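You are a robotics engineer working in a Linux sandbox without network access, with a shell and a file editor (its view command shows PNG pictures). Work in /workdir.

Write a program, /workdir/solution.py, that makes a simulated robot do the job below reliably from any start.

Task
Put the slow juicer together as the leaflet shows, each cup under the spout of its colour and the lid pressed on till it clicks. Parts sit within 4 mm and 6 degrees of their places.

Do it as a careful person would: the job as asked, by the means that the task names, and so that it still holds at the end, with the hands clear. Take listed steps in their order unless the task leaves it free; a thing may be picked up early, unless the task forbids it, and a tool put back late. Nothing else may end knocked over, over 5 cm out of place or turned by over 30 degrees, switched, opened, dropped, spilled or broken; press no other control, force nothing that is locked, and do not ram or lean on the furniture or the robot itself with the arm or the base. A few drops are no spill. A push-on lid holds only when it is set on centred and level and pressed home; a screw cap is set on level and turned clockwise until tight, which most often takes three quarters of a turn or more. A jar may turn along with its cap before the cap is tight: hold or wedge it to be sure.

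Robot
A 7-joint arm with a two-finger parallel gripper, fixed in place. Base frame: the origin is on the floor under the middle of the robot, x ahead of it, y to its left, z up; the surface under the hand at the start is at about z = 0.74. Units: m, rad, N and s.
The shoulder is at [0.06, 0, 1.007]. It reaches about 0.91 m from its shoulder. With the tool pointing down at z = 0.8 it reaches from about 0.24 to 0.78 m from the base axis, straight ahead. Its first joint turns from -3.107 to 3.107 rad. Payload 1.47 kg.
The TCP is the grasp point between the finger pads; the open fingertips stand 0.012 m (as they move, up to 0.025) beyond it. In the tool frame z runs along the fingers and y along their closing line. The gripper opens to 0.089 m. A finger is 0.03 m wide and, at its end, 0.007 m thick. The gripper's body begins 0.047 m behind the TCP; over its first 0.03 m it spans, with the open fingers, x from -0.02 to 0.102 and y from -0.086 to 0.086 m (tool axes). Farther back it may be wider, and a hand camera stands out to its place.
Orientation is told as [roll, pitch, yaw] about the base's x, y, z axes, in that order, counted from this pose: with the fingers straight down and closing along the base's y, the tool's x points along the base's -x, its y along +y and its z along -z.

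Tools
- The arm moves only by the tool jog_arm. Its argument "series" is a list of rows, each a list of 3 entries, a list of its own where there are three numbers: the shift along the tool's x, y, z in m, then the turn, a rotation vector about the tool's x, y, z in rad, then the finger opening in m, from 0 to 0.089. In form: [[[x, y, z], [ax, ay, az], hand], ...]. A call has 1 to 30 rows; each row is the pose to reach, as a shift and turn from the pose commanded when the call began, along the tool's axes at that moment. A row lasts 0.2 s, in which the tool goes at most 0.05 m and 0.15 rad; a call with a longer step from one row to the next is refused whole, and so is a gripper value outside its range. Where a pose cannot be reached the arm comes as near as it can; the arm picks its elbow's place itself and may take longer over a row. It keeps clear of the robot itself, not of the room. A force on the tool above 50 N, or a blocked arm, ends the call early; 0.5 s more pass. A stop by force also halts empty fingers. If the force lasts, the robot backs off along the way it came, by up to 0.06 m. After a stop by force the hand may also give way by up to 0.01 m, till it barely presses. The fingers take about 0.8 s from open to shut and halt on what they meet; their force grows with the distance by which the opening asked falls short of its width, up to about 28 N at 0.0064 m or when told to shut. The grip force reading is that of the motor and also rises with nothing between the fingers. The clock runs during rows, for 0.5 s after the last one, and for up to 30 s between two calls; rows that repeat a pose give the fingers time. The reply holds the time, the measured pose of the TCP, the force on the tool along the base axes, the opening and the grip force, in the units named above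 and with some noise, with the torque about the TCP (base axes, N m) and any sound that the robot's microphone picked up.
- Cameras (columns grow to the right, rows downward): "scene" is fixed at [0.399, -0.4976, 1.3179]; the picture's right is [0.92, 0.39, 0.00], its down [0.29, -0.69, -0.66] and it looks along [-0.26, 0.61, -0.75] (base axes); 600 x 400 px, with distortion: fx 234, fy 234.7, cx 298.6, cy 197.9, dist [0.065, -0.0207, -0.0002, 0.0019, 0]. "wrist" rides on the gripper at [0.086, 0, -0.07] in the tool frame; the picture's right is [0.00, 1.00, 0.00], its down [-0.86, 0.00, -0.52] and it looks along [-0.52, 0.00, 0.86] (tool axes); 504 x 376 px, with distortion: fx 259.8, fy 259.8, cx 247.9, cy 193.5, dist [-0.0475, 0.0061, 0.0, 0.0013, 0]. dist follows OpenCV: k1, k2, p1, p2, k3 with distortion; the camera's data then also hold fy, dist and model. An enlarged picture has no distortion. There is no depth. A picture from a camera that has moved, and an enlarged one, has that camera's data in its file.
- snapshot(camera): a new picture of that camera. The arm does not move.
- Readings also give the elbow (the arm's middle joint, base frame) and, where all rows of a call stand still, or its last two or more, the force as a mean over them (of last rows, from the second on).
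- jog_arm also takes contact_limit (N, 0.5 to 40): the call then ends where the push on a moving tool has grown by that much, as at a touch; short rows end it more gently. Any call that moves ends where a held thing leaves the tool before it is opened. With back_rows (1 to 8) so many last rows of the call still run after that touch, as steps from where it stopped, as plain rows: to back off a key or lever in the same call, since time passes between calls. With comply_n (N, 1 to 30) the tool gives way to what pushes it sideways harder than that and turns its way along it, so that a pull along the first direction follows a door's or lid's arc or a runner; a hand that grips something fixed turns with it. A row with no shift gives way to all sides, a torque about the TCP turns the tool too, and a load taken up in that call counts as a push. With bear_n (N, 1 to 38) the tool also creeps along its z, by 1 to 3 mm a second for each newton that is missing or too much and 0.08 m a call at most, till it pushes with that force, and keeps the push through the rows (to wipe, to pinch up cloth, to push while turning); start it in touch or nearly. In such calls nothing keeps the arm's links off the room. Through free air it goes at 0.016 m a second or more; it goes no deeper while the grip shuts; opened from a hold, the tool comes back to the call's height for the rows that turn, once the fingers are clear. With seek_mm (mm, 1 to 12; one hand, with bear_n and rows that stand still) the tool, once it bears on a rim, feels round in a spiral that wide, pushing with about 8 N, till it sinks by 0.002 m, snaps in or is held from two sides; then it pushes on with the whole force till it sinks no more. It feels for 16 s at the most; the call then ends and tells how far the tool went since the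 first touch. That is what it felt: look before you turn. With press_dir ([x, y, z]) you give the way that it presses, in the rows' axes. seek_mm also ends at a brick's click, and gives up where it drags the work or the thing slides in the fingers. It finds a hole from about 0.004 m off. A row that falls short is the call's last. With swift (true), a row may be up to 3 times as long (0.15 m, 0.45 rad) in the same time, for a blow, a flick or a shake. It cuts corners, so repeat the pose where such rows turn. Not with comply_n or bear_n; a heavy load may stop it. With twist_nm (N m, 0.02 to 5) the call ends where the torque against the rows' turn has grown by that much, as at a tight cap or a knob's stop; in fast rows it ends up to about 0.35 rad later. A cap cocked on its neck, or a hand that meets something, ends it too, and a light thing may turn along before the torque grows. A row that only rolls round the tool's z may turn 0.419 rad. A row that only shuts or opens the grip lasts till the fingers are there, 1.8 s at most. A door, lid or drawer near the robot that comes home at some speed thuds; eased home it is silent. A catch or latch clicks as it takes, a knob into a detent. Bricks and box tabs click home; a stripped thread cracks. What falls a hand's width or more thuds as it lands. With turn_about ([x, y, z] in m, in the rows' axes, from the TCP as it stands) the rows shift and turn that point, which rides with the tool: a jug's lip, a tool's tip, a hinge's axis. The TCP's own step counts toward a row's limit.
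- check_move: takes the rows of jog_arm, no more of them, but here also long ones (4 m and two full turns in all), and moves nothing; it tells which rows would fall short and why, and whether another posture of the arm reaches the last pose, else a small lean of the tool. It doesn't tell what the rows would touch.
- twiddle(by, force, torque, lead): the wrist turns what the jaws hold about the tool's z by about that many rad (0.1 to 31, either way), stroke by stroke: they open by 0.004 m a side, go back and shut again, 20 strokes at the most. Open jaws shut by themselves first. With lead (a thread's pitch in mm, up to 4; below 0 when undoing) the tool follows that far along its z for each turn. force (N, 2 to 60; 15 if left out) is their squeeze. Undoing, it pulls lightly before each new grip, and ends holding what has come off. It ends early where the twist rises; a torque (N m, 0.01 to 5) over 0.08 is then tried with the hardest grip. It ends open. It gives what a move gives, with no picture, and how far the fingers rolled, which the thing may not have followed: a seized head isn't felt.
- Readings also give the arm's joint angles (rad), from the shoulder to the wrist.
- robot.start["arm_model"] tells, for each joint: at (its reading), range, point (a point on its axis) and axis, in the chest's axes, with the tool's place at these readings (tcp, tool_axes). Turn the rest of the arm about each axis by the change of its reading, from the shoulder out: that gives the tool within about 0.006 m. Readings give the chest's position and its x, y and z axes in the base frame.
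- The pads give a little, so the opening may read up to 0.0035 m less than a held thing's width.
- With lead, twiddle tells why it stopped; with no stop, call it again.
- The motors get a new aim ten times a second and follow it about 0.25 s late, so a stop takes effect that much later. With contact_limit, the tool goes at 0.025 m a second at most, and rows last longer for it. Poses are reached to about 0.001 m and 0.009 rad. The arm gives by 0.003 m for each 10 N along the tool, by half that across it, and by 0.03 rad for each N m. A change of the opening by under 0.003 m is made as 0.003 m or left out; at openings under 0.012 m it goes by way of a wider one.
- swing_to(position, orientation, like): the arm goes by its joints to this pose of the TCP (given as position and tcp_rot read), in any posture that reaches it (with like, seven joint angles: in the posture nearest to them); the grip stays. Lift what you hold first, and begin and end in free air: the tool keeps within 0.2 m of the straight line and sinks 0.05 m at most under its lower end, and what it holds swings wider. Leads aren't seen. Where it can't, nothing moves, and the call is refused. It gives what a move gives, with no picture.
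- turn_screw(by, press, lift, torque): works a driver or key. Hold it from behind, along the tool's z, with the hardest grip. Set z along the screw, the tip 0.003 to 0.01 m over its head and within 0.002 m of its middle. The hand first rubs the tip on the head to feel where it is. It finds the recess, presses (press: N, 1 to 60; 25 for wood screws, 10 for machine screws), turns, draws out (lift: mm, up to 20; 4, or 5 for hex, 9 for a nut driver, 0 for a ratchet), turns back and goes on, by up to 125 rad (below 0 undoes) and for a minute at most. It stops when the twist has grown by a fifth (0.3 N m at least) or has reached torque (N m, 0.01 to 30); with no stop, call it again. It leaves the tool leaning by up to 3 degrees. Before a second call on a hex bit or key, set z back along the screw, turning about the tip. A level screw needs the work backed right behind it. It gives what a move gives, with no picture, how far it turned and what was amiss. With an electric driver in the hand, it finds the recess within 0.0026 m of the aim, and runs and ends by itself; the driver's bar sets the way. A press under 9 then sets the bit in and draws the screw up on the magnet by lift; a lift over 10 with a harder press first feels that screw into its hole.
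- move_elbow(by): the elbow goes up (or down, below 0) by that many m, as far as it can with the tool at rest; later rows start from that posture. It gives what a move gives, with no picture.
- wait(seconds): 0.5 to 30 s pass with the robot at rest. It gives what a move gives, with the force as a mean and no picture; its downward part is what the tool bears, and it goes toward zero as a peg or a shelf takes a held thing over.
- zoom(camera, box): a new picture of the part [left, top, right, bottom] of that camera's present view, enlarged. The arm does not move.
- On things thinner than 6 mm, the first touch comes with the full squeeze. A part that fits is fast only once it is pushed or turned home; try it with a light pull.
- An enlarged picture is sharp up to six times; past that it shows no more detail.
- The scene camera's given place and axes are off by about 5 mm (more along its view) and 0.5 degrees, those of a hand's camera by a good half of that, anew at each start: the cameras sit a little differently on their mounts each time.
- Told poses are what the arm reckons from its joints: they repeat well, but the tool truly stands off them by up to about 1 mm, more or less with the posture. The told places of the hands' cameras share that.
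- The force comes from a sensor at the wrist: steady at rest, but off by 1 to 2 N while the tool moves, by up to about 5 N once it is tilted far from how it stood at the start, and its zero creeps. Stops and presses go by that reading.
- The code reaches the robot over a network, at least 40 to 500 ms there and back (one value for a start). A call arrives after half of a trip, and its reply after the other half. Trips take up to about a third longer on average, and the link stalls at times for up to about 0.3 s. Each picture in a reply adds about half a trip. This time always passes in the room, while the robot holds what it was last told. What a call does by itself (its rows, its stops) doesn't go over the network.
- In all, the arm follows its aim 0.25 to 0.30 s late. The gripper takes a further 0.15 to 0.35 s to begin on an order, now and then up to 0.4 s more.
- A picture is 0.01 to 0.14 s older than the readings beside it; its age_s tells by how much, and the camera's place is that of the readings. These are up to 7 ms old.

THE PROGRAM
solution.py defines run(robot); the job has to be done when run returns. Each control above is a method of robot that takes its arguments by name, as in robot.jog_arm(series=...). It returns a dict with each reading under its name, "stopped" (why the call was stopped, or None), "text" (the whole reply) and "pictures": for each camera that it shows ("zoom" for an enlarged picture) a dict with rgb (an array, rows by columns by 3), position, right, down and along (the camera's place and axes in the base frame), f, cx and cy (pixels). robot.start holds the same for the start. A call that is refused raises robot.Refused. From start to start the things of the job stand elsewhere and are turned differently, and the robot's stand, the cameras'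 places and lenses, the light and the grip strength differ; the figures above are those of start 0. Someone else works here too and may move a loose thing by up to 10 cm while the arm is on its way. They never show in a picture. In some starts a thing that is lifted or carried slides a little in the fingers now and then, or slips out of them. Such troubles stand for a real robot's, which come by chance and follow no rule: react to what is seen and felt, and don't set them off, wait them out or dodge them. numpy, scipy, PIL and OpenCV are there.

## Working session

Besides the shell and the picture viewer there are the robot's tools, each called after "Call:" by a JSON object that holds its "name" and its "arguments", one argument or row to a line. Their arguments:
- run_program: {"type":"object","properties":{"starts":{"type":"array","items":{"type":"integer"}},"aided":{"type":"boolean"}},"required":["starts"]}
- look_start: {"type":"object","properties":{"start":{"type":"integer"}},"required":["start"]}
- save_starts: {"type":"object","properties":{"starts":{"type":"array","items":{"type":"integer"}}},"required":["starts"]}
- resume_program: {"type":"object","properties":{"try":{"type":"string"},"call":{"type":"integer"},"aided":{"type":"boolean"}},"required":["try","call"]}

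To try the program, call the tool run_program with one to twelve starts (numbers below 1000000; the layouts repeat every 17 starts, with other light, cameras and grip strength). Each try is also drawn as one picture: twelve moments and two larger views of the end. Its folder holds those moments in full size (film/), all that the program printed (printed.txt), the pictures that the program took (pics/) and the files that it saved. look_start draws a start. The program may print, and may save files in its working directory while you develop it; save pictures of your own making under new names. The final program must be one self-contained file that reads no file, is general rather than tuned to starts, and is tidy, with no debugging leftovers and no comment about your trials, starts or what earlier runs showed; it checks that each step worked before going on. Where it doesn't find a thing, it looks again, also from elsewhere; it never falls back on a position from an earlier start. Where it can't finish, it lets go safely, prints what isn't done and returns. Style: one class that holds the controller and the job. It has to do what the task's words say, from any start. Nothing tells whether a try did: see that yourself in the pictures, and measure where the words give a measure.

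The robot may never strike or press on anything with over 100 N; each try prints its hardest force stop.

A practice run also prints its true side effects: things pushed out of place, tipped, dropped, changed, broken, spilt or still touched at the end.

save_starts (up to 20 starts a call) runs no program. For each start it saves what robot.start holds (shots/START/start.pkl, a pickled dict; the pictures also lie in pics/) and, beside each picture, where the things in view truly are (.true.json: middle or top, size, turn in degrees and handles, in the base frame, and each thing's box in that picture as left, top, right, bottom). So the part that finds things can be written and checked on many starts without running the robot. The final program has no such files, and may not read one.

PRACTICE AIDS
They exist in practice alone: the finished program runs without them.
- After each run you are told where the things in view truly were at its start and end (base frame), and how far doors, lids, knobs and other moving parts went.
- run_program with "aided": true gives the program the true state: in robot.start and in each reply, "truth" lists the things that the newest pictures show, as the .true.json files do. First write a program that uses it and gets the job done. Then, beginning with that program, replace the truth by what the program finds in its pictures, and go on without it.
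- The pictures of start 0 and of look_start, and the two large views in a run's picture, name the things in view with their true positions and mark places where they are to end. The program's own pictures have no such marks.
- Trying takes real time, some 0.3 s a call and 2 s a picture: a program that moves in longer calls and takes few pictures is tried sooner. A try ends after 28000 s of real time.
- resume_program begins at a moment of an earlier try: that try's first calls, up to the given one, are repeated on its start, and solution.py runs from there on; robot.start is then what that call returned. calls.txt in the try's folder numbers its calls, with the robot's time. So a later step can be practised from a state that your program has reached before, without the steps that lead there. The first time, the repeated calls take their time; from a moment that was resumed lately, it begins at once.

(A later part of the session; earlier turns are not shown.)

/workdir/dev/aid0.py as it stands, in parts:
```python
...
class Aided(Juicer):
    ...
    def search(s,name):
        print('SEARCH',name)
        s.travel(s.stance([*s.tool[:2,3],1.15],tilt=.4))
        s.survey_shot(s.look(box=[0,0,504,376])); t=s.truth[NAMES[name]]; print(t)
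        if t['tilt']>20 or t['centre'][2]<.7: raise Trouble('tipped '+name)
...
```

Call:
{"name": "run_program", "arguments": {
  "starts": [18,19,21,22,23,24],
  "aided": true
}}

```text
start 18: the program ran to its end; ended at 493 s after 284 calls; force stops 0; side effects: none; picture: runs/015_start18/film.png
truly, at the start (base frame, m): juicer motor base middle [0.345, 0.43, 0.823], turned -45.0 degrees; juice cup middle [0.318, 0.237, 0.787], turned -21.0 degrees; pulp cup middle [0.157, 0.417, 0.787], turned 36.0 degrees; juicing bowl middle [0.146, 0.626, 0.774], turned -45.0 degrees; wiper cage middle [-0.008, 0.651, 0.779], turned -45.0 degrees; strainer basket middle [0.536, 0.274, 0.786], turned -64.0 degrees; auger middle [0.501, 0.125, 0.79], turned -39.0 degrees; pusher middle [0.559, 0.05, 0.789], turned -97.0 degrees; feed chute lid middle [0.632, 0.15, 0.807], turned -39.0 degrees; white drying tray middle [0.551, 0.164, 0.746], turned -39.0 degrees
truly, at the end (base frame, m): juicer motor base middle [0.345, 0.43, 0.823], turned -45.0 degrees; juice cup middle [0.417, 0.359, 0.799], turned -55.0 degrees; pulp cup middle [0.273, 0.503, 0.799], turned 85.0 degrees; juicing bowl middle [0.345, 0.429, 0.904], turned -45.0 degrees; wiper cage middle [0.345, 0.428, 0.913], turned -104.0 degrees; strainer basket middle [0.345, 0.429, 0.92], turned -37.0 degrees; auger middle [0.345, 0.43, 0.928], turned 13.0 degrees; pusher middle [0.345, 0.43, 1.026], turned -46.0 degrees; feed chute lid middle [0.345, 0.429, 0.985], turned -3.0 degrees
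72 jog 5 {'contact_limit': 5} t 470.8 [0.3442, 0.4304, 1.1451] [-0.003, -0.002, -2.178] F [-0.3, -0.4, 0.1] T [0.06, -0.05, 0.02] g 0.0512 q [0.4, 1.3, 0.07] 
  #273 jog 2  t 471.9 [0.3451, 0.43, 1.145] [0.005, 0.0, -2.187] F [-0.5, -0.3, -0.3] T [0.06, -0.07, 0.01] g 0.0512 q [0.4, 1.3, 0.08] 
  #274 jog 2  t 473.1 [0.3452, 0.4299, 1.1462] [-0.004, 0.0, -2.18] F [-0.1, -0.3, -0.5] T [0.05, -0.01, 0.01] g 0.0512 q [0.4, 1.3, 0.07] 
  #275 jog 19 {'contact_limit': 4} t 477.6 [0.3456, 0.4301, 1.108] [-0.003, 0.0, -2.178] F [0.0, 0.0, -0.1] T [0.01, 0.0, 0.01] g 0.0512 q [0.39, 1.45, 0.06] 
  #276 jog 19 {'contact_limit': 4} t 482.2 [0.345, 0.43, 1.0739] [0.005, 0.002, -2.187] F [0.0, -0.1, 0.2] T [0.03, 0.0, 0.02] g 0.0512 q [0.39, 1.58, 0.07] 
down pusher True left [0.  0.  0.7]
down pusher in hand d(tool x,y; up) [-0.1 -0.2 -0.6] tilt 0 dyaw -0.7
  #278 jog 2  t 484.1 [0.345, 0.43, 1.0739] [0.005, 0.002, -2.187] F [-0.1, -0.1, 0.6] T [0.03, -0.01, 0.01] g 0.074 q [0.39, 1.58, 0.07] 
  #279 jog 5  t 485.8 [0.3455, 0.4298, 1.1044] [0.005, 0.002, -2.187] F [0.0, -0.1, 0.3] T [0.02, 0.0, 0.01] g 0.074 q [0.4, 1.47, 0.08] 
  #280 jog 3  t 487.2 [0.345, 0.4299, 1.1444] [0.005, 0.002, -2.187] F [-0.2, -0.2, 0.4] T [0.04, -0.03, 0.01] g 0.074 q [0.4, 1.31, 0.08] 
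after pusher d [0.  0.  0.5] yaw -46.0 tilt 0 [0.345, 0.43, 1.026]
  #282 jog 3  t 488.9 [0.345, 0.4297, 1.1796] [0.005, 0.002, -2.187] F [-0.5, -0.1, 0.2] T [0.02, -0.08, 0.01] g 0.074 q [0.41, 1.12, 0.1] 
  #283 swi 0  t 491.3 [0.4105, 0.0017, 1.1993] [-0.003, 0.0, -3.142] F [0.1, -0.2, -0.1] T [0.04, 0.01, 0.01] g 0.074 q [-0.0, 1.7, 0.0] 
  #284 jog 2  t 493.3 [0.4097, -0.0022, 1.2006] [0.003, -0.004, -3.14] F [-0.3, 0.0, 0.1] T [0.01, -0.04, 0.01] g 0.074 q [-0.0, 1.69, -0.0] 
END juicer motor base [0.345, 0.43, 0.823] -45.0 0 [0.74, 0.906]
END juice cup [0.417, 0.359, 0.799] -55.0 0 [0.752, 0.847]
END pulp cup [0.273, 0.503, 0.799] 85.0 0 [0.752, 0.847]
END juicing bowl [0.345, 0.429, 0.904] -45.0 0 [0.875, 0.933]
END wiper cage [0.345, 0.428, 0.913] -104.0 0 [0.879, 0.947]
END strainer basket [0.345, 0.429, 0.92] -37.0 0 [0.879, 0.961]
END auger [0.345, 0.43, 0.928] 13.0 0 [0.883, 0.974]
END pusher [0.345, 0.43, 1.026] -46.0 0 [0.982, 1.07]
END feed chute lid [0.345, 0.429, 0.985] -3.0 0 [0.923, 1.048]
END slow juicer leaflet [0.579, 0.608, 0.873] -50.0 0 [0.74, 1.005]
END grey drying tray [0.087, 0.624, 0.746] -45.0 0 [0.74, 0.753]
END white drying tray [0.551, 0.164, 0.746] -39.0 0 [0.74, 0.753]

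start 19: the program ran to its end; ended at 390 s after 228 calls; force stops 0; side effects: none; picture: runs/015_start19/film.png
truly, at the start (base frame, m): juicer motor base middle [0.391, 0.391, 0.823], turned -50.0 degrees; juice cup middle [0.367, 0.214, 0.787], turned 92.0 degrees; pulp cup middle [0.126, 0.469, 0.792], turned 52.0 degrees; juicing bowl middle [0.181, 0.591, 0.774], turned -45.0 degrees; wiper cage middle [0.027, 0.615, 0.779], turned -45.0 degrees; strainer basket middle [0.559, 0.22, 0.786], turned -42.0 degrees; auger middle [0.538, 0.085, 0.79], turned -42.0 degrees; pusher middle [0.603, 0.005, 0.789], turned -42.0 degrees; feed chute lid middle [0.67, 0.104, 0.807], turned -42.0 degrees; white drying tray middle [0.589, 0.122, 0.746], turned -42.0 degrees
truly, at the end (base frame, m): juicer motor base middle [0.391, 0.391, 0.823], turned -50.0 degrees; juice cup middle [0.457, 0.313, 0.799], turned 21.0 degrees; pulp cup middle [0.325, 0.468, 0.799], turned 89.0 degrees; juicing bowl middle [0.391, 0.39, 0.904], turned -50.0 degrees; wiper cage middle [0.392, 0.39, 0.913], turned -110.0 degrees; strainer basket middle [0.39, 0.391, 0.92], turned -20.0 degrees; auger middle [0.39, 0.391, 0.928], turned 12.0 degrees; pusher middle [0.391, 0.39, 1.027], turned 10.0 degrees; feed chute lid middle [0.392, 0.39, 0.987], turned 0.0 degrees
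 dyaw 0.0
  #216 jog 5 {'contact_limit': 5} t 368.3 [0.3914, 0.3909, 1.1451] [0.002, 0.0, -2.269] F [0.3, -0.1, -0.7] T [0.02, 0.06, 0.01] g 0.0516 q [0.37, 1.32, 0.04] 
  #217 jog 2  t 369.4 [0.3912, 0.3916, 1.1453] [-0.01, 0.0, -2.269] F [0.4, -0.1, -0.8] T [0.0, 0.06, 0.0] g 0.0516 q [0.37, 1.32, 0.04] 
  #218 jog 2  t 370.5 [0.3908, 0.3908, 1.1455] [0.002, 0.0, -2.269] F [0.3, 0.0, -0.7] T [-0.01, 0.06, -0.01] g 0.0516 q [0.37, 1.32, 0.04] 
  #219 jog 19 {'contact_limit': 4} t 374.9 [0.3911, 0.3914, 1.1092] [0.002, 0.0, -2.269] F [0.3, -0.3, -0.8] T [0.03, 0.04, 0.0] g 0.0516 q [0.37, 1.47, 0.03] 
  #220 jog 19 {'contact_limit': 4} t 379.4 [0.3907, 0.3906, 1.0748] [0.0, 0.002, -2.269] F [0.0, -0.5, 2.8] T [0.01, 0.11, 0.0] g 0.0516 q [0.36, 1.6, 0.03] 
down pusher True left [-0.3 -0.4  1.6]
down pusher in hand d(tool x,y; up) [-0.4  0.6 -0.5] tilt 0 dyaw 0.0
  #222 jog 2  t 381.0 [0.3905, 0.3904, 1.0727] [0.0, 0.002, -2.269] F [0.2, -0.2, -0.2] T [0.03, 0.04, 0.0] g 0.0736 q [0.36, 1.6, 0.03] 
  #223 jog 5  t 382.7 [0.3905, 0.3905, 1.1037] [0.0, 0.002, -2.269] F [0.1, -0.2, -0.4] T [0.03, 0.03, 0.0] g 0.0736 q [0.37, 1.5, 0.03] 
  #224 jog 3  t 383.9 [0.3906, 0.3902, 1.143] [0.0, 0.002, -2.269] F [0.2, -0.2, -0.3] T [0.02, 0.03, 0.0] g 0.0736 q [0.37, 1.34, 0.04] 
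after pusher d [ 0.  -1.   1.5] yaw 10.0 tilt 0 [0.391, 0.39, 1.027]
  #226 jog 3  t 385.4 [0.3905, 0.3903, 1.1817] [0.0, 0.002, -2.269] F [0.2, 0.0, -0.2] T [-0.01, 0.05, -0.01] g 0.0736 q [0.38, 1.14, 0.05] 
  #227 swi 0  t 387.7 [0.411, 0.0008, 1.1994] [0.0, 0.0, -3.136] F [0.0, -0.2, -0.1] T [0.01, 0.01, 0.0] g 0.0736 q [-0.0, 1.7, 0.0] 
  #228 jog 2  t 389.5 [0.4089, -0.0002, 1.2006] [0.0, 0.0, 3.138] F [0.2, -0.2, -0.1] T [0.03, 0.04, 0.0] g 0.0736 q [-0.01, 1.7, 0.0] 
END juicer motor base [0.391, 0.391, 0.823] -50.0 0 [0.74, 0.906]
END juice cup [0.457, 0.313, 0.799] 21.0 0 [0.752, 0.847]
END pulp cup [0.325, 0.468, 0.799] 89.0 0 [0.752, 0.847]
END juicing bowl [0.391, 0.39, 0.904] -50.0 0 [0.875, 0.933]
END wiper cage [0.392, 0.39, 0.913] -110.0 0 [0.879, 0.947]
END strainer basket [0.39, 0.391, 0.92] -20.0 0 [0.879, 0.961]
END auger [0.39, 0.391, 0.928] 12.0 0 [0.883, 0.974]
END pusher [0.391, 0.39, 1.027] 10.0 0 [0.983, 1.071]
END feed chute lid [0.392, 0.39, 0.987] 0.0 0 [0.924, 1.049]
END slow juicer leaflet [0.58, 0.607, 0.873] -49.0 0 [0.74, 1.005]
END grey drying tray [0.122, 0.589, 0.746] -45.0 0 [0.74, 0.753]
END white drying tray [0.589, 0.122, 0.746] -42.0 0 [0.74, 0.753]

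start 21: the program ran to its end; ended at 466 s after 232 calls; force stops 0; side effects: none; picture: runs/015_start21/film.png
truly, at the start (base frame, m): juicer motor base middle [0.438, 0.391, 0.823], turned -50.0 degrees; juice cup middle [0.528, 0.175, 0.792], turned -48.0 degrees; pulp cup middle [0.185, 0.488, 0.792], turned 32.0 degrees; juicing bowl middle [0.252, 0.591, 0.774], turned -45.0 degrees; wiper cage middle [0.098, 0.615, 0.779], turned -45.0 degrees; strainer basket middle [0.632, 0.242, 0.786], turned -48.0 degrees; auger middle [0.598, 0.11, 0.79], turned -48.0 degrees; pusher middle [0.436, 0.211, 0.784], turned -139.0 degrees; feed chute lid middle [0.73, 0.115, 0.807], turned -48.0 degrees; white drying tray middle [0.652, 0.142, 0.746], turned -48.0 degrees
truly, at the end (base frame, m): juicer motor base middle [0.438, 0.391, 0.823], turned -50.0 degrees; juice cup middle [0.504, 0.313, 0.799], turned -99.0 degrees; pulp cup middle [0.373, 0.47, 0.799], turned 81.0 degrees; juicing bowl middle [0.438, 0.391, 0.904], turned -50.0 degrees; wiper cage middle [0.438, 0.392, 0.913], turned -110.0 degrees; strainer basket middle [0.438, 0.391, 0.92], turned -30.0 degrees; auger middle [0.438, 0.391, 0.928], turned -49.0 degrees; pusher middle [0.438, 0.391, 1.026], turned -70.0 degrees; feed chute lid middle [0.438, 0.391, 0.985], turned -9.0 degrees
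: 5} t 441.5 [0.4381, 0.3938, 1.146] [0.003, -0.173, -1.578] F [-0.2, 0.5, -0.6] T [-0.07, -0.05, 0.01] g 0.052 q [0.28, 0.79, -0.68] 
  #221 jog 2  t 442.8 [0.4378, 0.3925, 1.145] [0.003, -0.173, -1.569] F [0.2, 0.0, -0.7] T [0.0, 0.01, 0.0] g 0.052 q [0.29, 0.82, -0.68] 
  #222 jog 2  t 444.2 [0.4383, 0.3937, 1.1446] [0.0, -0.181, -1.569] F [0.0, 0.2, -0.6] T [-0.02, -0.01, 0.0] g 0.052 q [0.28, 0.77, -0.68] 
  #223 jog 18 {'contact_limit': 4} t 448.8 [0.4382, 0.3936, 1.1094] [-0.009, -0.178, -1.567] F [0.2, 0.1, -0.4] T [0.0, 0.02, 0.0] g 0.052 q [0.29, 1.02, -0.67] 
  #224 jog 18 {'contact_limit': 4} t 453.4 [0.4382, 0.3932, 1.0743] [0.002, -0.173, -1.569] F [-0.2, 0.3, -0.5] T [-0.04, -0.05, 0.01] g 0.052 q [0.3, 1.22, -0.65] 
down pusher True left [ 0.2 -0.  -0.5]
down pusher in hand d(tool x,y; up) [-1.  -0.3 -0.2] tilt 0 dyaw -0.1
  #226 jog 2  t 456.0 [0.4381, 0.3933, 1.0743] [0.003, -0.173, -1.572] F [-0.2, 0.3, 0.0] T [-0.03, -0.04, 0.01] g 0.0736 q [0.3, 1.22, -0.65] 
  #227 jog 5  t 457.9 [0.4377, 0.3933, 1.1048] [0.003, -0.173, -1.572] F [0.0, -0.1, 0.1] T [0.03, -0.02, 0.0] g 0.0736 q [0.3, 1.08, -0.66] 
  #228 jog 3  t 459.4 [0.438, 0.3927, 1.1455] [0.003, -0.173, -1.572] F [-0.1, 0.3, -0.1] T [-0.04, -0.03, 0.01] g 0.0736 q [0.29, 0.8, -0.68] 
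after pusher d [0.  0.  0.5] yaw -70.0 tilt 0 [0.438, 0.391, 1.026]
  #230 jog 3  t 461.6 [0.4381, 0.3927, 1.18] [0.028, -0.14, -1.578] F [-0.1, 0.4, 0.0] T [-0.04, -0.04, 0.0] g 0.0736 q [0.26, 0.48, -0.71] 
  #231 swi 0  t 464.1 [0.4099, -0.0001, 1.2001] [0.0, 0.002, 3.14] F [0.3, 0.2, -0.1] T [-0.02, 0.04, 0.01] g 0.0736 q [0.0, 1.7, 0.0] 
  #232 jog 2  t 465.5 [0.4098, 0.0, 1.2001] [0.002, 0.002, -3.142] F [0.1, 0.2, 0.0] T [-0.02, 0.01, 0.0] g 0.0736 q [0.0, 1.7, 0.0] 
END juicer motor base [0.438, 0.391, 0.823] -50.0 0 [0.74, 0.906]
END juice cup [0.504, 0.313, 0.799] -99.0 0 [0.752, 0.847]
END pulp cup [0.373, 0.47, 0.799] 81.0 0 [0.752, 0.847]
END juicing bowl [0.438, 0.391, 0.904] -50.0 0 [0.875, 0.933]
END wiper cage [0.438, 0.392, 0.913] -110.0 0 [0.879, 0.947]
END strainer basket [0.438, 0.391, 0.92] -30.0 0 [0.879, 0.961]
END auger [0.438, 0.391, 0.928] -49.0 0 [0.883, 0.974]
END pusher [0.438, 0.391, 1.026] -70.0 0 [0.982, 1.07]
END feed chute lid [0.438, 0.391, 0.985] -9.0 0 [0.923, 1.048]
END slow juicer leaflet [0.589, 0.669, 0.873] -63.0 0 [0.74, 1.005]
END grey drying tray [0.193, 0.589, 0.746] -45.0 0 [0.74, 0.753]
END white drying tray [0.652, 0.142, 0.746] -48.0 0 [0.74, 0.753]

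start 22: the program ran to its end; ended at 431 s after 237 calls; force stops 0; side effects: none; picture: runs/015_start22/film.png
truly, at the start (base frame, m): juicer motor base middle [0.598, 0.174, 0.823], turned -92.0 degrees; juice cup middle [0.492, -0.033, 0.792], turned -93.0 degrees; pulp cup middle [0.467, 0.278, 0.787], turned 136.0 degrees; juicing bowl middle [0.596, 0.44, 0.774], turned -90.0 degrees; wiper cage middle [0.504, 0.566, 0.779], turned -90.0 degrees; strainer basket middle [0.613, -0.059, 0.786], turned -93.0 degrees; auger middle [0.496, -0.128, 0.79], turned -93.0 degrees; pusher middle [0.461, -0.255, 0.789], turned -114.0 degrees; feed chute lid middle [0.594, -0.218, 0.807], turned -93.0 degrees; white drying tray middle [0.557, -0.144, 0.746], turned -93.0 degrees
truly, at the end (base frame, m): juicer motor base middle [0.598, 0.174, 0.823], turned -92.0 degrees; juice cup middle [0.594, 0.072, 0.799], turned -153.0 degrees; pulp cup middle [0.602, 0.277, 0.799], turned 178.0 degrees; juicing bowl middle [0.597, 0.174, 0.904], turned -92.0 degrees; wiper cage middle [0.597, 0.175, 0.913], turned -154.0 degrees; strainer basket middle [0.597, 0.174, 0.92], turned -63.0 degrees; auger middle [0.598, 0.174, 0.928], turned -32.0 degrees; pusher middle [0.597, 0.174, 1.026], turned -72.0 degrees; feed chute lid middle [0.597, 0.174, 0.985], turned -51.0 degrees
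T [0.04, 0.0, 0.0] g 0.052 q [0.18, 0.71, 0.04] 
  #225 jog 2  t 409.1 [0.598, 0.1738, 1.1599] [0.002, 0.002, -2.829] F [0.0, -0.2, -0.8] T [0.02, 0.01, 0.0] g 0.052 q [0.19, 0.87, 0.04] 
hover pusher in hand d(tool x,y; up) [-1.  -0.6 -0.6] tilt 0 dyaw 0.1
  #227 jog 5 {'contact_limit': 5} t 411.3 [0.5978, 0.1739, 1.1456] [0.002, 0.002, -2.82] F [0.0, 0.1, -0.6] T [-0.02, -0.01, 0.0] g 0.052 q [0.19, 0.97, 0.03] 
  #228 jog 19 {'contact_limit': 4} t 415.9 [0.5984, 0.1739, 1.1085] [-0.004, -0.005, -2.829] F [-0.1, 0.0, -0.7] T [-0.01, -0.02, 0.0] g 0.052 q [0.19, 1.16, 0.04] 
  #229 jog 19 {'contact_limit': 4} t 420.5 [0.5982, 0.1746, 1.0738] [0.002, 0.002, -2.822] F [0.2, -0.2, 0.1] T [0.05, 0.0, 0.0] g 0.052 q [0.19, 1.33, 0.03] 
down pusher True left [0.2 0.6 0.6]
down pusher in hand d(tool x,y; up) [-1.4  0.1 -0.5] tilt 0 dyaw 0.7
  #231 jog 2  t 422.5 [0.598, 0.1747, 1.0729] [0.002, 0.002, -2.826] F [0.0, 0.0, -0.2] T [0.0, 0.0, 0.01] g 0.0736 q [0.19, 1.33, 0.04] 
  #232 jog 5  t 424.3 [0.5981, 0.1743, 1.1037] [0.002, 0.002, -2.826] F [0.0, 0.0, -0.5] T [0.0, -0.01, 0.0] g 0.0736 q [0.19, 1.2, 0.04] 
  #233 jog 3  t 425.7 [0.5973, 0.1735, 1.1439] [0.002, 0.002, -2.826] F [-0.1, -0.1, -0.2] T [-0.01, -0.01, 0.0] g 0.0736 q [0.19, 0.99, 0.04] 
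after pusher d [-1.   0.   0.5] yaw -72.0 tilt 0 [0.597, 0.174, 1.026]
  #235 jog 3  t 427.6 [0.5978, 0.174, 1.1803] [0.002, 0.003, -2.826] F [0.1, 0.0, -0.4] T [-0.01, 0.01, 0.0] g 0.0736 q [0.18, 0.64, 0.04] 
  #236 swi 0  t 429.9 [0.4094, -0.0003, 1.1998] [0.0, 0.0, 3.138] F [0.1, 0.0, -0.1] T [-0.01, 0.02, 0.0] g 0.0736 q [0.01, 1.7, -0.0] 
  #237 jog 2  t 431.1 [0.4112, 0.0005, 1.1997] [0.0, -0.002, -3.137] F [0.1, -0.2, -0.3] T [0.02, 0.01, 0.0] g 0.0736 q [0.01, 1.69, -0.01] 
END juicer motor base [0.598, 0.174, 0.823] -92.0 0 [0.74, 0.906]
END juice cup [0.594, 0.072, 0.799] -153.0 0 [0.752, 0.847]
END pulp cup [0.602, 0.277, 0.799] 178.0 0 [0.752, 0.847]
END juicing bowl [0.597, 0.174, 0.904] -92.0 0 [0.875, 0.933]
END wiper cage [0.597, 0.175, 0.913] -154.0 0 [0.879, 0.947]
END strainer basket [0.597, 0.174, 0.92] -63.0 0 [0.879, 0.961]
END auger [0.598, 0.174, 0.928] -32.0 0 [0.883, 0.974]
END pusher [0.597, 0.174, 1.026] -72.0 0 [0.982, 1.07]
END feed chute lid [0.597, 0.174, 0.985] -51.0 0 [0.923, 1.048]
END slow juicer leaflet [0.896, 0.209, 0.873] -98.0 0 [0.74, 1.005]
END grey drying tray [0.553, 0.48, 0.746] -90.0 0 [0.74, 0.753]
END white drying tray [0.557, -0.144, 0.746] -93.0 0 [0.74, 0.753]

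start 23: the program ran to its end; ended at 390 s after 226 calls; force stops 0; side effects: none; picture: runs/015_start23/film.png
truly, at the start (base frame, m): juicer motor base middle [0.51, 0.383, 0.823], turned -122.0 degrees; juice cup middle [0.567, 0.215, 0.792], turned -47.0 degrees; pulp cup middle [0.301, 0.416, 0.787], turned 23.0 degrees; juicing bowl middle [0.287, 0.626, 0.774], turned -45.0 degrees; wiper cage middle [0.133, 0.651, 0.779], turned -45.0 degrees; strainer basket middle [0.685, 0.293, 0.786], turned 16.0 degrees; auger middle [0.637, 0.15, 0.79], turned -47.0 degrees; pusher middle [0.717, 0.041, 0.789], turned 39.0 degrees; feed chute lid middle [0.769, 0.157, 0.807], turned -47.0 degrees
truly, at the end (base frame, m): juicer motor base middle [0.51, 0.383, 0.823], turned -122.0 degrees; juice cup middle [0.455, 0.296, 0.799], turned -162.0 degrees; pulp cup middle [0.564, 0.469, 0.799], turned 29.0 degrees; juicing bowl middle [0.509, 0.383, 0.904], turned -122.0 degrees; wiper cage middle [0.509, 0.384, 0.913], turned -62.0 degrees; strainer basket middle [0.509, 0.383, 0.92], turned 39.0 degrees; auger middle [0.51, 0.383, 0.928], turned -3.0 degrees; pusher middle [0.51, 0.383, 1.026], turned 77.0 degrees; feed chute lid middle [0.509, 0.383, 0.985], turned -22.0 degrees
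0] g 0.0515 q [0.19, 0.74, 0.08] 
  #214 jog 3  t 369.7 [0.5094, 0.3818, 1.1594] [0.002, 0.084, -2.476] F [0.2, -0.3, -0.7] T [0.02, 0.04, -0.01] g 0.0515 q [0.19, 0.88, 0.08] 
hover pusher in hand d(tool x,y; up) [-0.4  0.1 -0.1] tilt 0 dyaw -0.1
  #216 jog 5 {'contact_limit': 5} t 371.6 [0.5093, 0.383, 1.1454] [0.002, 0.084, -2.476] F [-0.1, -0.2, -0.6] T [0.01, 0.0, 0.0] g 0.0515 q [0.19, 0.98, 0.08] 
  #217 jog 19 {'contact_limit': 4} t 376.1 [0.5092, 0.3824, 1.1078] [-0.005, 0.089, -2.476] F [0.3, -0.1, -1.1] T [-0.02, 0.04, 0.0] g 0.0515 q [0.19, 1.2, 0.08] 
  #218 jog 18 {'contact_limit': 4} t 380.5 [0.5093, 0.3822, 1.0746] [0.002, 0.084, -2.476] F [-0.1, 0.0, -0.8] T [-0.02, -0.02, -0.01] g 0.0515 q [0.19, 1.32, 0.08] 
down pusher True left [ 0.2 -0.1  0.6]
down pusher in hand d(tool x,y; up) [-0.5  0.5 -0.3] tilt 0 dyaw -0.1
  #220 jog 2  t 382.2 [0.5093, 0.3823, 1.0746] [0.002, 0.084, -2.486] F [-0.2, -0.2, -0.1] T [0.0, -0.01, -0.01] g 0.0736 q [0.19, 1.32, 0.09] 
  #221 jog 5  t 383.9 [0.509, 0.3821, 1.1052] [0.002, 0.084, -2.486] F [0.1, -0.1, -0.4] T [-0.01, 0.01, -0.01] g 0.0736 q [0.19, 1.2, 0.09] 
  #222 jog 3  t 385.2 [0.5091, 0.3817, 1.1446] [0.002, 0.082, -2.486] F [0.3, -0.1, -0.3] T [-0.01, 0.04, 0.01] g 0.0736 q [0.2, 0.99, 0.09] 
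after pusher d [0.  0.  0.5] yaw 77.0 tilt 0 [0.51, 0.383, 1.026]
  #224 jog 3  t 386.8 [0.5086, 0.3823, 1.1804] [0.002, 0.084, -2.484] F [0.3, -0.1, -0.3] T [-0.01, 0.05, 0.0] g 0.0736 q [0.19, 0.66, 0.09] 
  #225 swi 0  t 389.0 [0.4091, -0.0005, 1.2006] [0.0, 0.005, 3.14] F [0.0, -0.1, -0.2] T [-0.01, 0.0, -0.01] g 0.0736 q [-0.0, 1.7, 0.0] 
  #226 jog 2  t 390.1 [0.4107, 0.0009, 1.1993] [0.002, -0.005, 3.141] F [0.0, -0.1, -0.2] T [-0.01, 0.01, 0.01] g 0.0736 q [-0.0, 1.69, 0.0] 
END juicer motor base [0.51, 0.383, 0.823] -122.0 0 [0.74, 0.906]
END juice cup [0.455, 0.296, 0.799] -162.0 0 [0.752, 0.847]
END pulp cup [0.564, 0.469, 0.799] 29.0 0 [0.752, 0.847]
END juicing bowl [0.509, 0.383, 0.904] -122.0 0 [0.875, 0.933]
END wiper cage [0.509, 0.384, 0.913] -62.0 0 [0.879, 0.947]
END strainer basket [0.509, 0.383, 0.92] 39.0 0 [0.879, 0.961]
END auger [0.51, 0.383, 0.928] -3.0 0 [0.883, 0.974]
END pusher [0.51, 0.383, 1.026] 77.0 0 [0.982, 1.07]
END feed chute lid [0.509, 0.383, 0.985] -22.0 0 [0.923, 1.048]
END slow juicer leaflet [0.646, 0.696, 0.873] -54.0 0 [0.74, 1.005]
END white drying tray [0.691, 0.183, 0.746] -47.0 0 [0.74, 0.753]
END grey drying tray [0.228, 0.624, 0.746] -45.0 0 [0.74, 0.753]

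start 24: the program ran to its end; ended at 460 s after 232 calls; force stops 0; side effects: none; picture: runs/015_start24/film.png
truly, at the start (base frame, m): juicer motor base middle [0.356, 0.303, 0.823], turned 113.0 degrees; juice cup middle [0.504, 0.132, 0.792], turned -42.0 degrees; pulp cup middle [0.176, 0.431, 0.792], turned -45.0 degrees; juicing bowl middle [0.216, 0.556, 0.774], turned -45.0 degrees; wiper cage middle [0.062, 0.58, 0.779], turned -45.0 degrees; strainer basket middle [0.6, 0.21, 0.786], turned -42.0 degrees; auger middle [0.58, 0.075, 0.79], turned -42.0 degrees; pusher middle [0.655, -0.023, 0.789], turned 3.0 degrees; feed chute lid middle [0.711, 0.095, 0.807], turned -42.0 degrees
truly, at the end (base frame, m): juicer motor base middle [0.356, 0.303, 0.823], turned 113.0 degrees; juice cup middle [0.316, 0.397, 0.799], turned 44.0 degrees; pulp cup middle [0.395, 0.209, 0.799], turned -167.0 degrees; juicing bowl middle [0.356, 0.303, 0.904], turned 113.0 degrees; wiper cage middle [0.357, 0.304, 0.913], turned -125.0 degrees; strainer basket middle [0.356, 0.304, 0.92], turned 24.0 degrees; auger middle [0.356, 0.303, 0.928], turned -5.0 degrees; pusher middle [0.356, 0.302, 1.026], turned 54.0 degrees; feed chute lid middle [0.356, 0.303, 0.985], turned -7.0 degrees
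0.2, -0.1] T [-0.01, -0.06, 0.0] g 0.0512 q [0.31, 1.58, 0.01] 
  #220 jog 2  t 436.1 [0.3566, 0.3025, 1.1603] [-0.005, 0.002, -2.398] F [-0.1, 0.1, 0.2] T [0.01, -0.02, 0.0] g 0.0512 q [0.3, 1.64, 0.01] 
hover pusher in hand d(tool x,y; up) [-0.9  0.2 -1. ] tilt 1 dyaw 0.4
  #222 jog 5 {'contact_limit': 5} t 438.4 [0.356, 0.3036, 1.1449] [0.002, -0.005, -2.389] F [-0.1, 0.1, 0.1] T [0.0, -0.03, 0.01] g 0.0512 q [0.3, 1.69, 0.0] 
  #223 jog 19 {'contact_limit': 4} t 443.1 [0.3559, 0.3037, 1.1076] [0.002, -0.005, -2.389] F [0.5, 0.2, 0.1] T [0.0, 0.07, 0.0] g 0.0512 q [0.3, 1.82, -0.0] 
  #224 jog 18 {'contact_limit': 4} t 447.7 [0.3567, 0.3025, 1.074] [0.003, 0.007, -2.389] F [0.3, 0.4, 1.8] T [-0.03, 0.01, 0.0] g 0.0512 q [0.3, 1.94, -0.01] 
down pusher True left [ 0.7 -0.5  0.8]
down pusher in hand d(tool x,y; up) [-1.2 -0.3 -0.7] tilt 0 dyaw -0.1
  #226 jog 2  t 449.9 [0.3567, 0.3024, 1.0731] [0.003, 0.007, -2.389] F [-0.1, 0.2, 0.9] T [0.0, -0.02, 0.0] g 0.074 q [0.3, 1.94, -0.01] 
  #227 jog 5  t 451.8 [0.3572, 0.3022, 1.104] [0.003, 0.007, -2.389] F [0.4, 0.3, 0.8] T [-0.03, 0.05, 0.0] g 0.074 q [0.3, 1.85, -0.01] 
  #228 jog 3  t 453.2 [0.3566, 0.3021, 1.1443] [0.003, 0.007, -2.389] F [0.0, 0.3, 0.3] T [-0.01, -0.01, 0.0] g 0.074 q [0.3, 1.71, -0.0] 
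after pusher d [ 0.  -1.   0.5] yaw 54.0 tilt 0 [0.356, 0.302, 1.026]
  #230 jog 3  t 455.2 [0.3568, 0.3025, 1.1798] [0.003, 0.007, -2.387] F [0.2, 0.1, 0.6] T [0.01, 0.03, 0.0] g 0.074 q [0.31, 1.56, 0.01] 
  #231 swi 0  t 457.6 [0.4099, 0.0024, 1.1994] [-0.002, 0.003, 3.14] F [0.0, 0.4, 0.7] T [-0.03, 0.0, 0.0] g 0.074 q [0.0, 1.7, 0.0] 
  #232 jog 2  t 459.6 [0.4095, -0.0021, 1.2006] [-0.002, -0.005, 3.14] F [0.0, 0.8, 0.6] T [-0.09, -0.01, 0.0] g 0.074 q [-0.0, 1.69, -0.0] 
END juicer motor base [0.356, 0.303, 0.823] 113.0 0 [0.74, 0.906]
END juice cup [0.316, 0.397, 0.799] 44.0 0 [0.752, 0.847]
END pulp cup [0.395, 0.209, 0.799] -167.0 0 [0.752, 0.847]
END juicing bowl [0.356, 0.303, 0.904] 113.0 0 [0.875, 0.933]
END wiper cage [0.357, 0.304, 0.913] -125.0 0 [0.879, 0.947]
END strainer basket [0.356, 0.304, 0.92] 24.0 0 [0.879, 0.961]
END auger [0.356, 0.303, 0.928] -5.0 0 [0.883, 0.974]
END pusher [0.356, 0.302, 1.026] 54.0 0 [0.982, 1.07]
END feed chute lid [0.356, 0.303, 0.985] -7.0 0 [0.923, 1.048]
END grey drying tray [0.158, 0.554, 0.746] -45.0 0 [0.74, 0.753]
END slow juicer leaflet [0.608, 0.581, 0.873] -35.0 0 [0.74, 1.005]
END white drying tray [0.631, 0.113, 0.746] -42.0 0 [0.74, 0.753]
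```

```bash
cd /workdir; cat > dev/ev.py <<'E'
import sys,re,numpy as np
for f in sys.argv[1:]:
    print('==',f)
    for l in open(f):
        l=l.rstrip()
        m=re.search(r'\[([^\]]*)\] (tilt|yaw)',l)
        if l.startswith('  #'):
            if re.search('left the|heard|out of reach|blocked|above 50',l): print(l[:5+20],'...',l[l.rfind(" ['"):][:150])
        elif l.startswith(('look','near','lift','hover','low','down','after')) and m:
            v=np.array(m[1].split(),float)
            if np.abs(v).max()>2.5: print(l[:120])
        elif l.startswith(('SEARCH','LOST','NOT','BASE','TROUBLE','{')) or 'False left' in l: print(l[:140])
E
python dev/ev.py runs/015*/printed.txt; grep -A24 'after lid' runs/015_start19/printed.txt | cut -c1-200;  grep -B7 -A1 'SEARCH' runs/014_start33/printed.txt | cut -c1-260
```

```text
== runs/015_start18/printed.txt
near juice cup d [-49.  74.   0.] yaw -20.0 tilt 0 [0.269, 0.311, 0.787]
SEARCH juice cup
{'name': 'juice cup', 'centre': [0.269, 0.311, 0.787], 'size': [0.058, 0.058, 0.095], 'yaw': -20.0, 'tilt': 0, 'foot_top_z': [0.74, 0.835]}
  #116 jog 11  t 195.8 [0 ...  ['stopped in row 9: the held thing left the tool; the commanded pose is now the measured one']
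SEARCH cage
{'name': 'wiper cage', 'centre': [0.007, 0.64, 0.779], 'size': [0.106, 0.106, 0.068], 'yaw': -41.0, 'tilt': 0, 'foot_top_z': [0.745, 0.813]}
hover strainer in hand d(tool x,y; up) [ 0.7  0.1 -2.6] tilt 0 dyaw -1.4
  #173 jog 11  t 294.1 [0 ...  ['stopped in row 5: the held thing left the tool; the commanded pose is now the measured one']
SEARCH auger
{'name': 'auger', 'centre': [0.501, 0.125, 0.79], 'size': [0.062, 0.062, 0.091], 'yaw': -39.0, 'tilt': 0, 'foot_top_z': [0.745, 0.836]}
down auger False left [ 0.3  0.3 16.6]
  #215 jog 11  t 374.2 [0 ...  ['stopped in row 9: the held thing left the tool; the commanded pose is now the measured one']
SEARCH lid
{'name': 'feed chute lid', 'centre': [0.62, 0.171, 0.812], 'size': [0.125, 0.125, 0.125], 'yaw': -43.0, 'tilt': 4, 'foot_top_z': [0.745, 0.8
lift lid in hand d(tool x,y; up) [ 0.1 -0.7  4.4] tilt 4 dyaw 1.2
down lid False left [ 0.4 -0.2  0.1]
  #256 jog 3  t 440.7 [0. ...  ['heard: snap']
  #257 jog 7  t 442.3 [0. ...  ['stopped in row 5: the held thing left the tool; the commanded pose is now the measured one']
== runs/015_start19/printed.txt
  #200 jog 3  t 339.4 [0. ...  ['heard: snap', 'stopped in row 3: the held thing left the tool; the commanded pose is now the measured one']
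== runs/015_start21/printed.txt
down auger False left [ 0.6  0.5 16.2]
  #204 jog 3  t 406.0 [0. ...  ['heard: snap']
== runs/015_start22/printed.txt
down auger False left [-0.4  0.5 16.5]
down lid False left [0.2 0.2 0. ]
  #211 jog 3  t 379.6 [0. ...  ['heard: snap']
  #212 jog 7  t 381.6 [0. ...  ['stopped in row 5: the held thing left the tool; the commanded pose is now the measured one']
== runs/015_start23/printed.txt
down auger False left [ 0.1 -0.3 16.6]
  #200 jog 3  t 342.8 [0. ...  ['heard: snap']
  #201 jog 7  t 344.0 [0. ...  ['stopped in row 4: the held thing left the tool; the commanded pose is now the measured one']
== runs/015_start24/printed.txt
  #206 jog 3  t 405.1 [0. ...  ['heard: snap']
  #207 jog 7  t 406.8 [0. ...  ['stopped in row 5: the held thing left the tool; the commanded pose is now the measured one']
after lid d [ 0.  -1.  -0.5] yaw 0.0 tilt 0 [0.391, 0.39, 0.987]
  #191 jog 3  t 323.9 [0.3914, 0.3906, 1.0931] [0.003, -0.002, -2.269] F [0.3, -0.2, -0.1] T [0.02, 0.06, -0.01] g 0.04 q [0.3, 1.53, 0.02] 
  #192 jog 4 {'contact_limit': 5} t 325.3 [0.391, 0.3915, 1.0794] [-0.003, 0.004, -2.271] F [0.4, -0.2, -0.3] T [0.01, 0.07, -0.01] g 0.04 q [0.3, 1.58, 0.02] 
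  #193 jog 13 {'contact_limit': 4} t 328.1 [0.391, 0.3914, 1.0742] [-0.003, 0.004, -2.269] F [0.3, 0.0, 0.4] T [0.03, 0.06, 0.0] g 0.04 q [0.3, 1.6, 0.02] ['stopped in row 11: the force on the tool ch
  #194 jog 3  t 329.4 [0.3909, 0.3915, 1.0741] [0.0, 0.002, -2.268] F [0.4, 0.0, 3.0] T [0.09, 0.11, 0.0] g 0.0404 q [0.3, 1.59, 0.02] 
  #195 jog 3  t 330.6 [0.391, 0.3913, 1.0741] [0.0, 0.003, -2.268] F [0.3, 0.3, 5.5] T [0.11, 0.15, 0.0] g 0.0404 q [0.3, 1.6, 0.02] 
  #196 jog 3  t 331.9 [0.3911, 0.3918, 1.074] [0.002, 0.003, -2.268] F [-0.1, -0.9, 8.4] T [0.03, 0.14, 0.0] g 0.0408 q [0.3, 1.6, 0.02] 
  #197 jog 3  t 333.1 [0.3913, 0.3918, 1.0739] [0.002, 0.007, -2.269] F [-0.3, -0.4, 11.1] T [0.0, 0.16, 0.0] g 0.0408 q [0.3, 1.6, 0.02] 
  #198 jog 3  t 335.2 [0.3912, 0.3921, 1.0729] [0.002, 0.009, -2.267] F [-1.6, -0.8, 12.5] T [-0.02, 0.2, -0.02] g 0.0408 q [0.3, 1.6, 0.02] 
  #199 jog 3  t 337.2 [0.3911, 0.3917, 1.0743] [0.004, 0.009, -2.274] F [-0.9, -1.0, 16.9] T [-0.12, 0.25, 0.0] g 0.0356 q [0.3, 1.6, 0.03] 
  #200 jog 3  t 339.4 [0.3902, 0.3922, 1.0743] [-0.004, 0.017, -2.27] F [-0.6, 0.0, 1.5] T [0.0, 0.09, -0.03] g 0.0396 q [0.3, 1.61, 0.02] ['heard: snap', 'stopped in row 3: the held thing left the to
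  #201 jog 7  t 341.5 [0.39, 0.3926, 1.1236] [-0.002, 0.017, -2.27] F [0.3, -0.5, -0.4] T [0.06, 0.05, 0.0] g 0.0396 q [0.3, 1.44, 0.03] 
plan pusher side 0 tilt 0.0 cost 0.0 ease 0.0
  #202 jog 3  t 343.0 [0.3902, 0.3922, 1.1584] [-0.002, 0.016, -2.27] F [0.3, -0.2, -0.3] T [0.04, 0.06, -0.01] g 0.0736 q [0.31, 1.28, 0.04] 
  #203 swi 0  t 344.8 [0.6032, 0.0034, 1.1594] [-0.002, -0.003, 3.109] F [0.0, -0.2, -0.5] T [0.03, 0.03, -0.01] g 0.0736 q [-0.08, 1.05, 0.02] 
  #204 jog 9  t 347.2 [0.6037, 0.0058, 0.9202] [-0.002, 0.002, 3.107] F [0.3, -0.2, -0.5] T [0.01, 0.06, -0.01] g 0.0736 q [0.0, 1.82, 0.04] 
look pusher d [0. 0. 0.] yaw -42.0 tilt 0 [0.603, 0.005, 0.789]
  #206 jog 6  t 349.3 [0.6031, 0.005, 0.8695] [0.007, 0.002, 3.107] F [0.4, -0.2, -0.2] T [0.02, 0.06, 0.0] g 0.0736 q [-0.0, 1.88, 0.05] 
  #207 jog 13 {'contact_limit': 5} t 352.6 [0.603, 0.0055, 0.8361] [-0.002, 0.0, 3.107] F [0.2, -0.1, -0.4] T [0.01, 0.05, -0.01] g 0.0736 q [0.0, 1.92, 0.04] 
near pusher d [0. 0. 0.] yaw -42.0 tilt 0 [0.603, 0.005, 0.789]
  #209 jog 2  t 354.9 [0.6031, 0.0056, 0.8364] [-0.002, 0.002, 3.107] F [0.2, -0.1, -0.2] T [0.01, 0.05, -0.01] g 0.0516 q [0.0, 1.91, 0.04] 
  #210 jog 11  t 357.8 [0.6032, 0.0051, 0.9819] [-0.002, 0.002, 3.107] F [0.2, -0.1, -0.8] T [-0.01, 0.05, -0.01] g 0.0516 q [0.0, 1.7, 0.04] 
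lift pusher in hand d(tool x,y; up) [-0.3  1.2 -0.6] tilt 0 dyaw -0.0
  #212 jog 9  t 360.5 [0.6037, 0.005, 1.1746] [-0.002, 0.0, 3.109] F [0.2, 0.0, -0.9] T [0.01, 0.04, -0.02] g 0.0516 q [0.0, 0.95, 0.04] 
  #213 jog 20  t 365.2 [0.393, 0.3924, 1.177] [0.002, 0.0, -2.278] F [0.2, -0.1, -0.6] T [0.01, 0.04, 0.0] g 0.0516 q [0.37, 1.14, 0.06] 
  #103 jog 13 {'contact_limit': 5} t 164.5 [0.6243, 0.4635, 0.8182] [0.004, 0.091, -3.14] F [0.2, -0.2, 0.8] T [0.03, 0.06, 0.0] g 0.0268 q [0.01, 0.73, 0.73] 
near cage d [0. 0. 0.] yaw -90.0 tilt 0 [0.625, 0.515, 0.779]
  #105 jog 2  t 166.6 [0.6243, 0.4635, 0.818] [0.004, 0.091, -3.14] F [0.3, -0.1, 0.7] T [0.01, 0.04, 0.0] g 0.006 q [0.01, 0.73, 0.73] 
  #106 jog 11  t 169.4 [0.624, 0.4628, 0.9627] [-0.052, 0.15, 3.133] F [0.1, -0.2, 0.5] T [0.02, 0.03, 0.0] g 0.006 q [0.01, 0.58, 0.72] 
lift cage in hand d(tool x,y; up) [0.3 1.  0.1] tilt 5 dyaw -1.0
  #108 jog 5  t 171.1 [0.6236, 0.4626, 1.041] [-0.124, 0.227, 3.119] F [0.3, 0.1, 0.0] T [-0.02, 0.06, 0.01] g 0.006 q [0.01, 0.6, 0.72] 
  #109 jog 19  t 173.5 [0.6783, 0.2952, 1.0418] [-0.068, 0.17, 2.974] F [0.2, 0.0, 0.9] T [-0.01, 0.06, 0.01] g 0.0 q [-0.02, 0.94, 0.62] ['heard: thud', 'stopped in row 9: the held thing left the tool; the commanded pose is now the measured one']
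SEARCH cage
  #110 swi 0  t 175.0 [0.6786, 0.2949, 1.1493] [-0.003, 0.401, -2.698] F [0.3, 0.4, 0.4] T [-0.07, 0.07, -0.01] g 0.0 q [0.01, 1.0, 0.0] 
```

```bash
cd /workdir; for s in 014_start20 015_start18 015_start21 015_start22 015_start23 015_start24; do echo $s; grep -B3 -A1 'heard: snap' runs/$s/printed.txt | sed 's/ q \[[^]]*\]//' | cut -c1-190; done; grep -n 'snap' runs/014_start33/printed.txt | cut -c1-200; grep -B3 -A2 'left the tool' runs/015_start18/printed.txt | sed 's/ q \[[^]]*\]//' | cut -c1-200 | head -22
```

```text
014_start20
  #203 jog 3  t 337.0 [0.3883, 0.3862, 1.0728] [0.0, 0.011, -2.266] F [-0.7, 0.5, 15.6] T [-0.08, 0.09, 0.0] g 0.0388 
  #204 jog 3  t 338.2 [0.3883, 0.3865, 1.0727] [0.0, 0.011, -2.266] F [-1.3, -0.2, 17.9] T [-0.13, 0.08, -0.01] g 0.0388 
  #205 jog 3  t 339.5 [0.3882, 0.3866, 1.0725] [0.002, 0.014, -2.265] F [-1.1, -0.1, 20.2] T [-0.15, 0.08, 0.0] g 0.0393 
  #206 jog 3  t 340.7 [0.3877, 0.3863, 1.0715] [0.002, 0.014, -2.265] F [-2.1, -1.0, 22.0] T [-0.16, 0.11, -0.02] g 0.0396 ['heard: snap']
  #207 jog 7  t 342.0 [0.3874, 0.3851, 1.087] [-0.002, -0.003, -2.267] F [-0.2, 0.2, -0.3] T [-0.04, -0.01, 0.0] g 0.0381 ['stopped in row 4: the held thing left the tool; the commanded pose
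015_start18
  #253 jog 3  t 435.6 [0.3434, 0.431, 1.0723] [0.005, 0.018, -2.18] F [-1.0, -0.6, 20.8] T [-0.18, 0.07, 0.01] g 0.0392 
  #254 jog 3  t 437.0 [0.3436, 0.431, 1.0722] [0.003, 0.019, -2.178] F [-1.9, -0.9, 23.5] T [-0.19, 0.12, 0.01] g 0.0396 
  #255 jog 3  t 438.3 [0.3433, 0.4312, 1.0721] [0.007, 0.019, -2.18] F [-1.4, -1.6, 26.3] T [-0.25, 0.1, 0.01] g 0.0396 
  #256 jog 3  t 440.7 [0.3419, 0.4317, 1.071] [0.004, 0.023, -2.18] F [-1.3, 0.7, 27.9] T [-0.15, 0.15, -0.05] g 0.038 ['heard: snap']
  #257 jog 7  t 442.3 [0.3434, 0.429, 1.0867] [0.0, 0.002, -2.182] F [-0.4, -0.3, 0.4] T [0.05, -0.07, 0.02] g 0.0404 ['stopped in row 5: the held thing left the tool; the commanded pose is 
015_start21
  #201 jog 3  t 400.7 [0.4385, 0.3909, 1.0729] [0.004, 0.007, -2.271] F [-0.5, -0.2, 8.1] T [-0.01, 0.17, 0.0] g 0.0404 
  #202 jog 3  t 402.3 [0.4385, 0.3913, 1.0728] [0.004, 0.009, -2.271] F [-0.9, -0.7, 10.7] T [-0.09, 0.15, 0.0] g 0.0404 
  #203 jog 3  t 403.9 [0.4383, 0.3912, 1.0727] [0.005, 0.01, -2.27] F [-0.4, -0.2, 13.4] T [-0.1, 0.17, 0.0] g 0.0408 
  #204 jog 3  t 406.0 [0.4383, 0.3909, 1.0723] [0.003, 0.008, -2.27] F [-1.8, -2.3, 14.8] T [-0.26, 0.16, 0.05] g 0.0368 ['heard: snap']
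  #205 jog 7  t 408.4 [0.4378, 0.3909, 1.1106] [0.0, 0.004, -2.27] F [0.3, 0.1, -0.1] T [-0.01, 0.03, 0.01] g 0.0396 
015_start22
  #208 jog 3  t 375.4 [0.5975, 0.1758, 1.0723] [0.003, 0.018, -2.827] F [-1.6, 0.8, 21.5] T [-0.04, 0.23, 0.0] g 0.0376 
  #209 jog 3  t 376.8 [0.5971, 0.1759, 1.0722] [0.005, 0.021, -2.827] F [-0.4, 0.4, 23.8] T [-0.08, 0.19, 0.01] g 0.0376 
  #210 jog 3  t 378.2 [0.5973, 0.1757, 1.0719] [0.007, 0.023, -2.828] F [-1.9, 0.2, 26.4] T [-0.1, 0.21, 0.0] g 0.0381 
  #211 jog 3  t 379.6 [0.5968, 0.1765, 1.0709] [0.007, 0.024, -2.828] F [-1.1, 0.8, 28.1] T [-0.1, 0.25, -0.02] g 0.0381 ['heard: snap']
  #212 jog 7  t 381.6 [0.5971, 0.1749, 1.0872] [0.004, 0.0, -2.827] F [-0.1, -0.1, 0.0] T [0.02, -0.01, 0.0] g 0.0396 ['stopped in row 5: the held thing left the tool; the commanded pose is 
015_start23
  #197 jog 3  t 336.9 [0.5102, 0.3837, 1.0735] [0.002, 0.009, -2.479] F [-0.8, -0.9, 9.9] T [-0.05, 0.12, 0.01] g 0.0403 
  #198 jog 3  t 338.2 [0.5096, 0.3832, 1.0734] [0.002, 0.012, -2.478] F [0.9, 0.1, 11.9] T [-0.06, 0.11, -0.01] g 0.0406 
  #199 jog 3  t 340.3 [0.5094, 0.3832, 1.0739] [-0.002, 0.012, -2.476] F [-0.5, -0.6, 14.9] T [-0.11, 0.2, 0.01] g 0.0352 
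  #200 jog 3  t 342.8 [0.5097, 0.3831, 1.0718] [-0.005, 0.012, -2.475] F [-0.2, 0.2, 14.1] T [-0.12, 0.14, -0.04] g 0.0406 ['heard: snap']
  #201 jog 7  t 344.0 [0.5097, 0.3826, 1.0874] [-0.004, 0.004, -2.475] F [0.0, -0.2, -0.2] T [0.0, 0.02, -0.01] g 0.0406 ['stopped in row 4: the held thing left the tool; the commanded pose 
015_start24
  #203 jog 3  t 400.2 [0.3559, 0.3031, 1.0733] [0.0, 0.013, -2.39] F [-0.2, -1.3, 19.8] T [-0.16, 0.14, 0.0] g 0.0396 
  #204 jog 3  t 402.2 [0.3552, 0.3035, 1.073] [-0.002, 0.018, -2.388] F [-1.8, -0.8, 23.4] T [-0.13, 0.3, -0.01] g 0.0384 
  #205 jog 3  t 403.7 [0.3553, 0.3037, 1.0729] [-0.002, 0.018, -2.388] F [-2.4, -1.1, 26.3] T [-0.18, 0.33, 0.0] g 0.0388 
  #206 jog 3  t 405.1 [0.3549, 0.3036, 1.0721] [-0.002, 0.019, -2.388] F [-2.8, -1.7, 29.2] T [-0.15, 0.37, -0.01] g 0.0392 ['heard: snap']
  #207 jog 7  t 406.8 [0.3539, 0.3014, 1.0916] [-0.003, 0.002, -2.388] F [-0.3, -0.2, 0.9] T [0.05, -0.04, 0.0] g 0.0404 ['stopped in row 5: the held thing left the tool; the commanded pose 
242:  #230 jog 3  t 360.0 [0.7139, 0.102, 1.0718] [0.002, 0.121, -3.002] F [-4.5, -1.4, 22.8] T [-0.17, 0.3, 0.01] g 0.0376 q [-0.03, -0.04, 0.01] ['heard: snap']
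  #113 jog 13 {'contact_limit': 5} t 191.2 [0.0416, 0.6644, 0.8179] [0.0, 0.0, -1.311] F [0.1, 0.2, 0.0] T [-0.04, 0.01, 0.01] g 0.0268 
near cage d [0. 0. 0.] yaw -45.0 tilt 0 [-0.008, 0.651, 0.779]
  #115 jog 2  t 193.3 [0.0416, 0.6643, 0.818] [0.0, 0.0, -1.311] F [0.1, 0.3, 0.0] T [-0.03, -0.02, 0.0] g 0.006 
  #116 jog 11  t 195.8 [0.0416, 0.6644, 0.9422] [-0.005, -0.005, -1.311] F [0.0, -0.1, 0.0] T [0.01, 0.0, 0.0] g 0.0 ['stopped in row 9: the held thing left the tool; the commanded pose is now the mea
SEARCH cage
  #117 jog 5  t 197.8 [0.0419, 0.6639, 1.0433] [-0.002, 0.016, -1.311] F [-0.2, -0.1, -0.1] T [0.01, -0.05, 0.01] g 0.028 
--
  #170 jog 13 {'contact_limit': 5} t 290.5 [0.5011, 0.1249, 0.8419] [0.0, -0.002, -2.777] F [0.2, -0.1, 0.2] T [0.01, 0.02, 0.02] g 0.044 
near auger d [0. 0. 0.] yaw -39.0 tilt 0 [0.501, 0.125, 0.79]
  #172 jog 2  t 292.6 [0.5013, 0.1249, 0.8422] [0.0, -0.002, -2.77] F [0.1, 0.0, 0.3] T [0.0, -0.01, 0.01] g 0.022 
  #173 jog 11  t 294.1 [0.5011, 0.125, 0.9054] [0.0, 0.0, -2.77] F [-0.1, -0.1, -0.1] T [0.01, -0.01, 0.01] g 0.0 ['stopped in row 5: the held thing left the tool; the commanded pose is now the measur
SEARCH auger
  #174 jog 7  t 296.3 [0.5011, 0.1248, 1.0713] [0.0, 0.0, -2.77] F [0.2, 0.1, -0.1] T [0.0, 0.03, 0.02] g 0.0436 
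--
  #212 jog 20 {'contact_limit': 5} t 369.2 [0.6321, 0.1504, 0.8525] [0.0, 0.002, -2.948] F [-0.2, 0.0, 0.1] T [0.0, -0.03, 0.01] g 0.0732 
near lid d [0. 0. 0.] yaw -39.0 tilt 0 [0.632, 0.15, 0.807]
  #214 jog 2  t 371.8 [0.6322, 0.1504, 0.8527] [0.0, 0.002, -2.948] F [0.1, 0.2, 0.2] T [-0.05, -0.02, 0.01] g 0.0508 
  #215 jog 11  t 374.2 [0.6321, 0.1502, 0.9785] [0.0, 0.005, -2.95] F [-0.1, 0.0, 0.6] T [-0.01, -0.02, -0.01] g 0.0352 ['stopped in row 9: the held thing left the tool; the commanded pose is now the 
SEARCH lid
  #216 jog 5  t 375.9 [0.6321, 0.1499, 1.0838] [0.002, 0.008, -2.948] F [-0.3, -0.1, -0.1] T [0.02, -0.04, 0.02] g 0.0728 
--
  #254 jog 3  t 437.0 [0.3436, 0.431, 1.0722] [0.003, 0.019, -2.178] F [-1.9, -0.9, 23.5] T [-0.19, 0.12, 0.01] g 0.0396 
```

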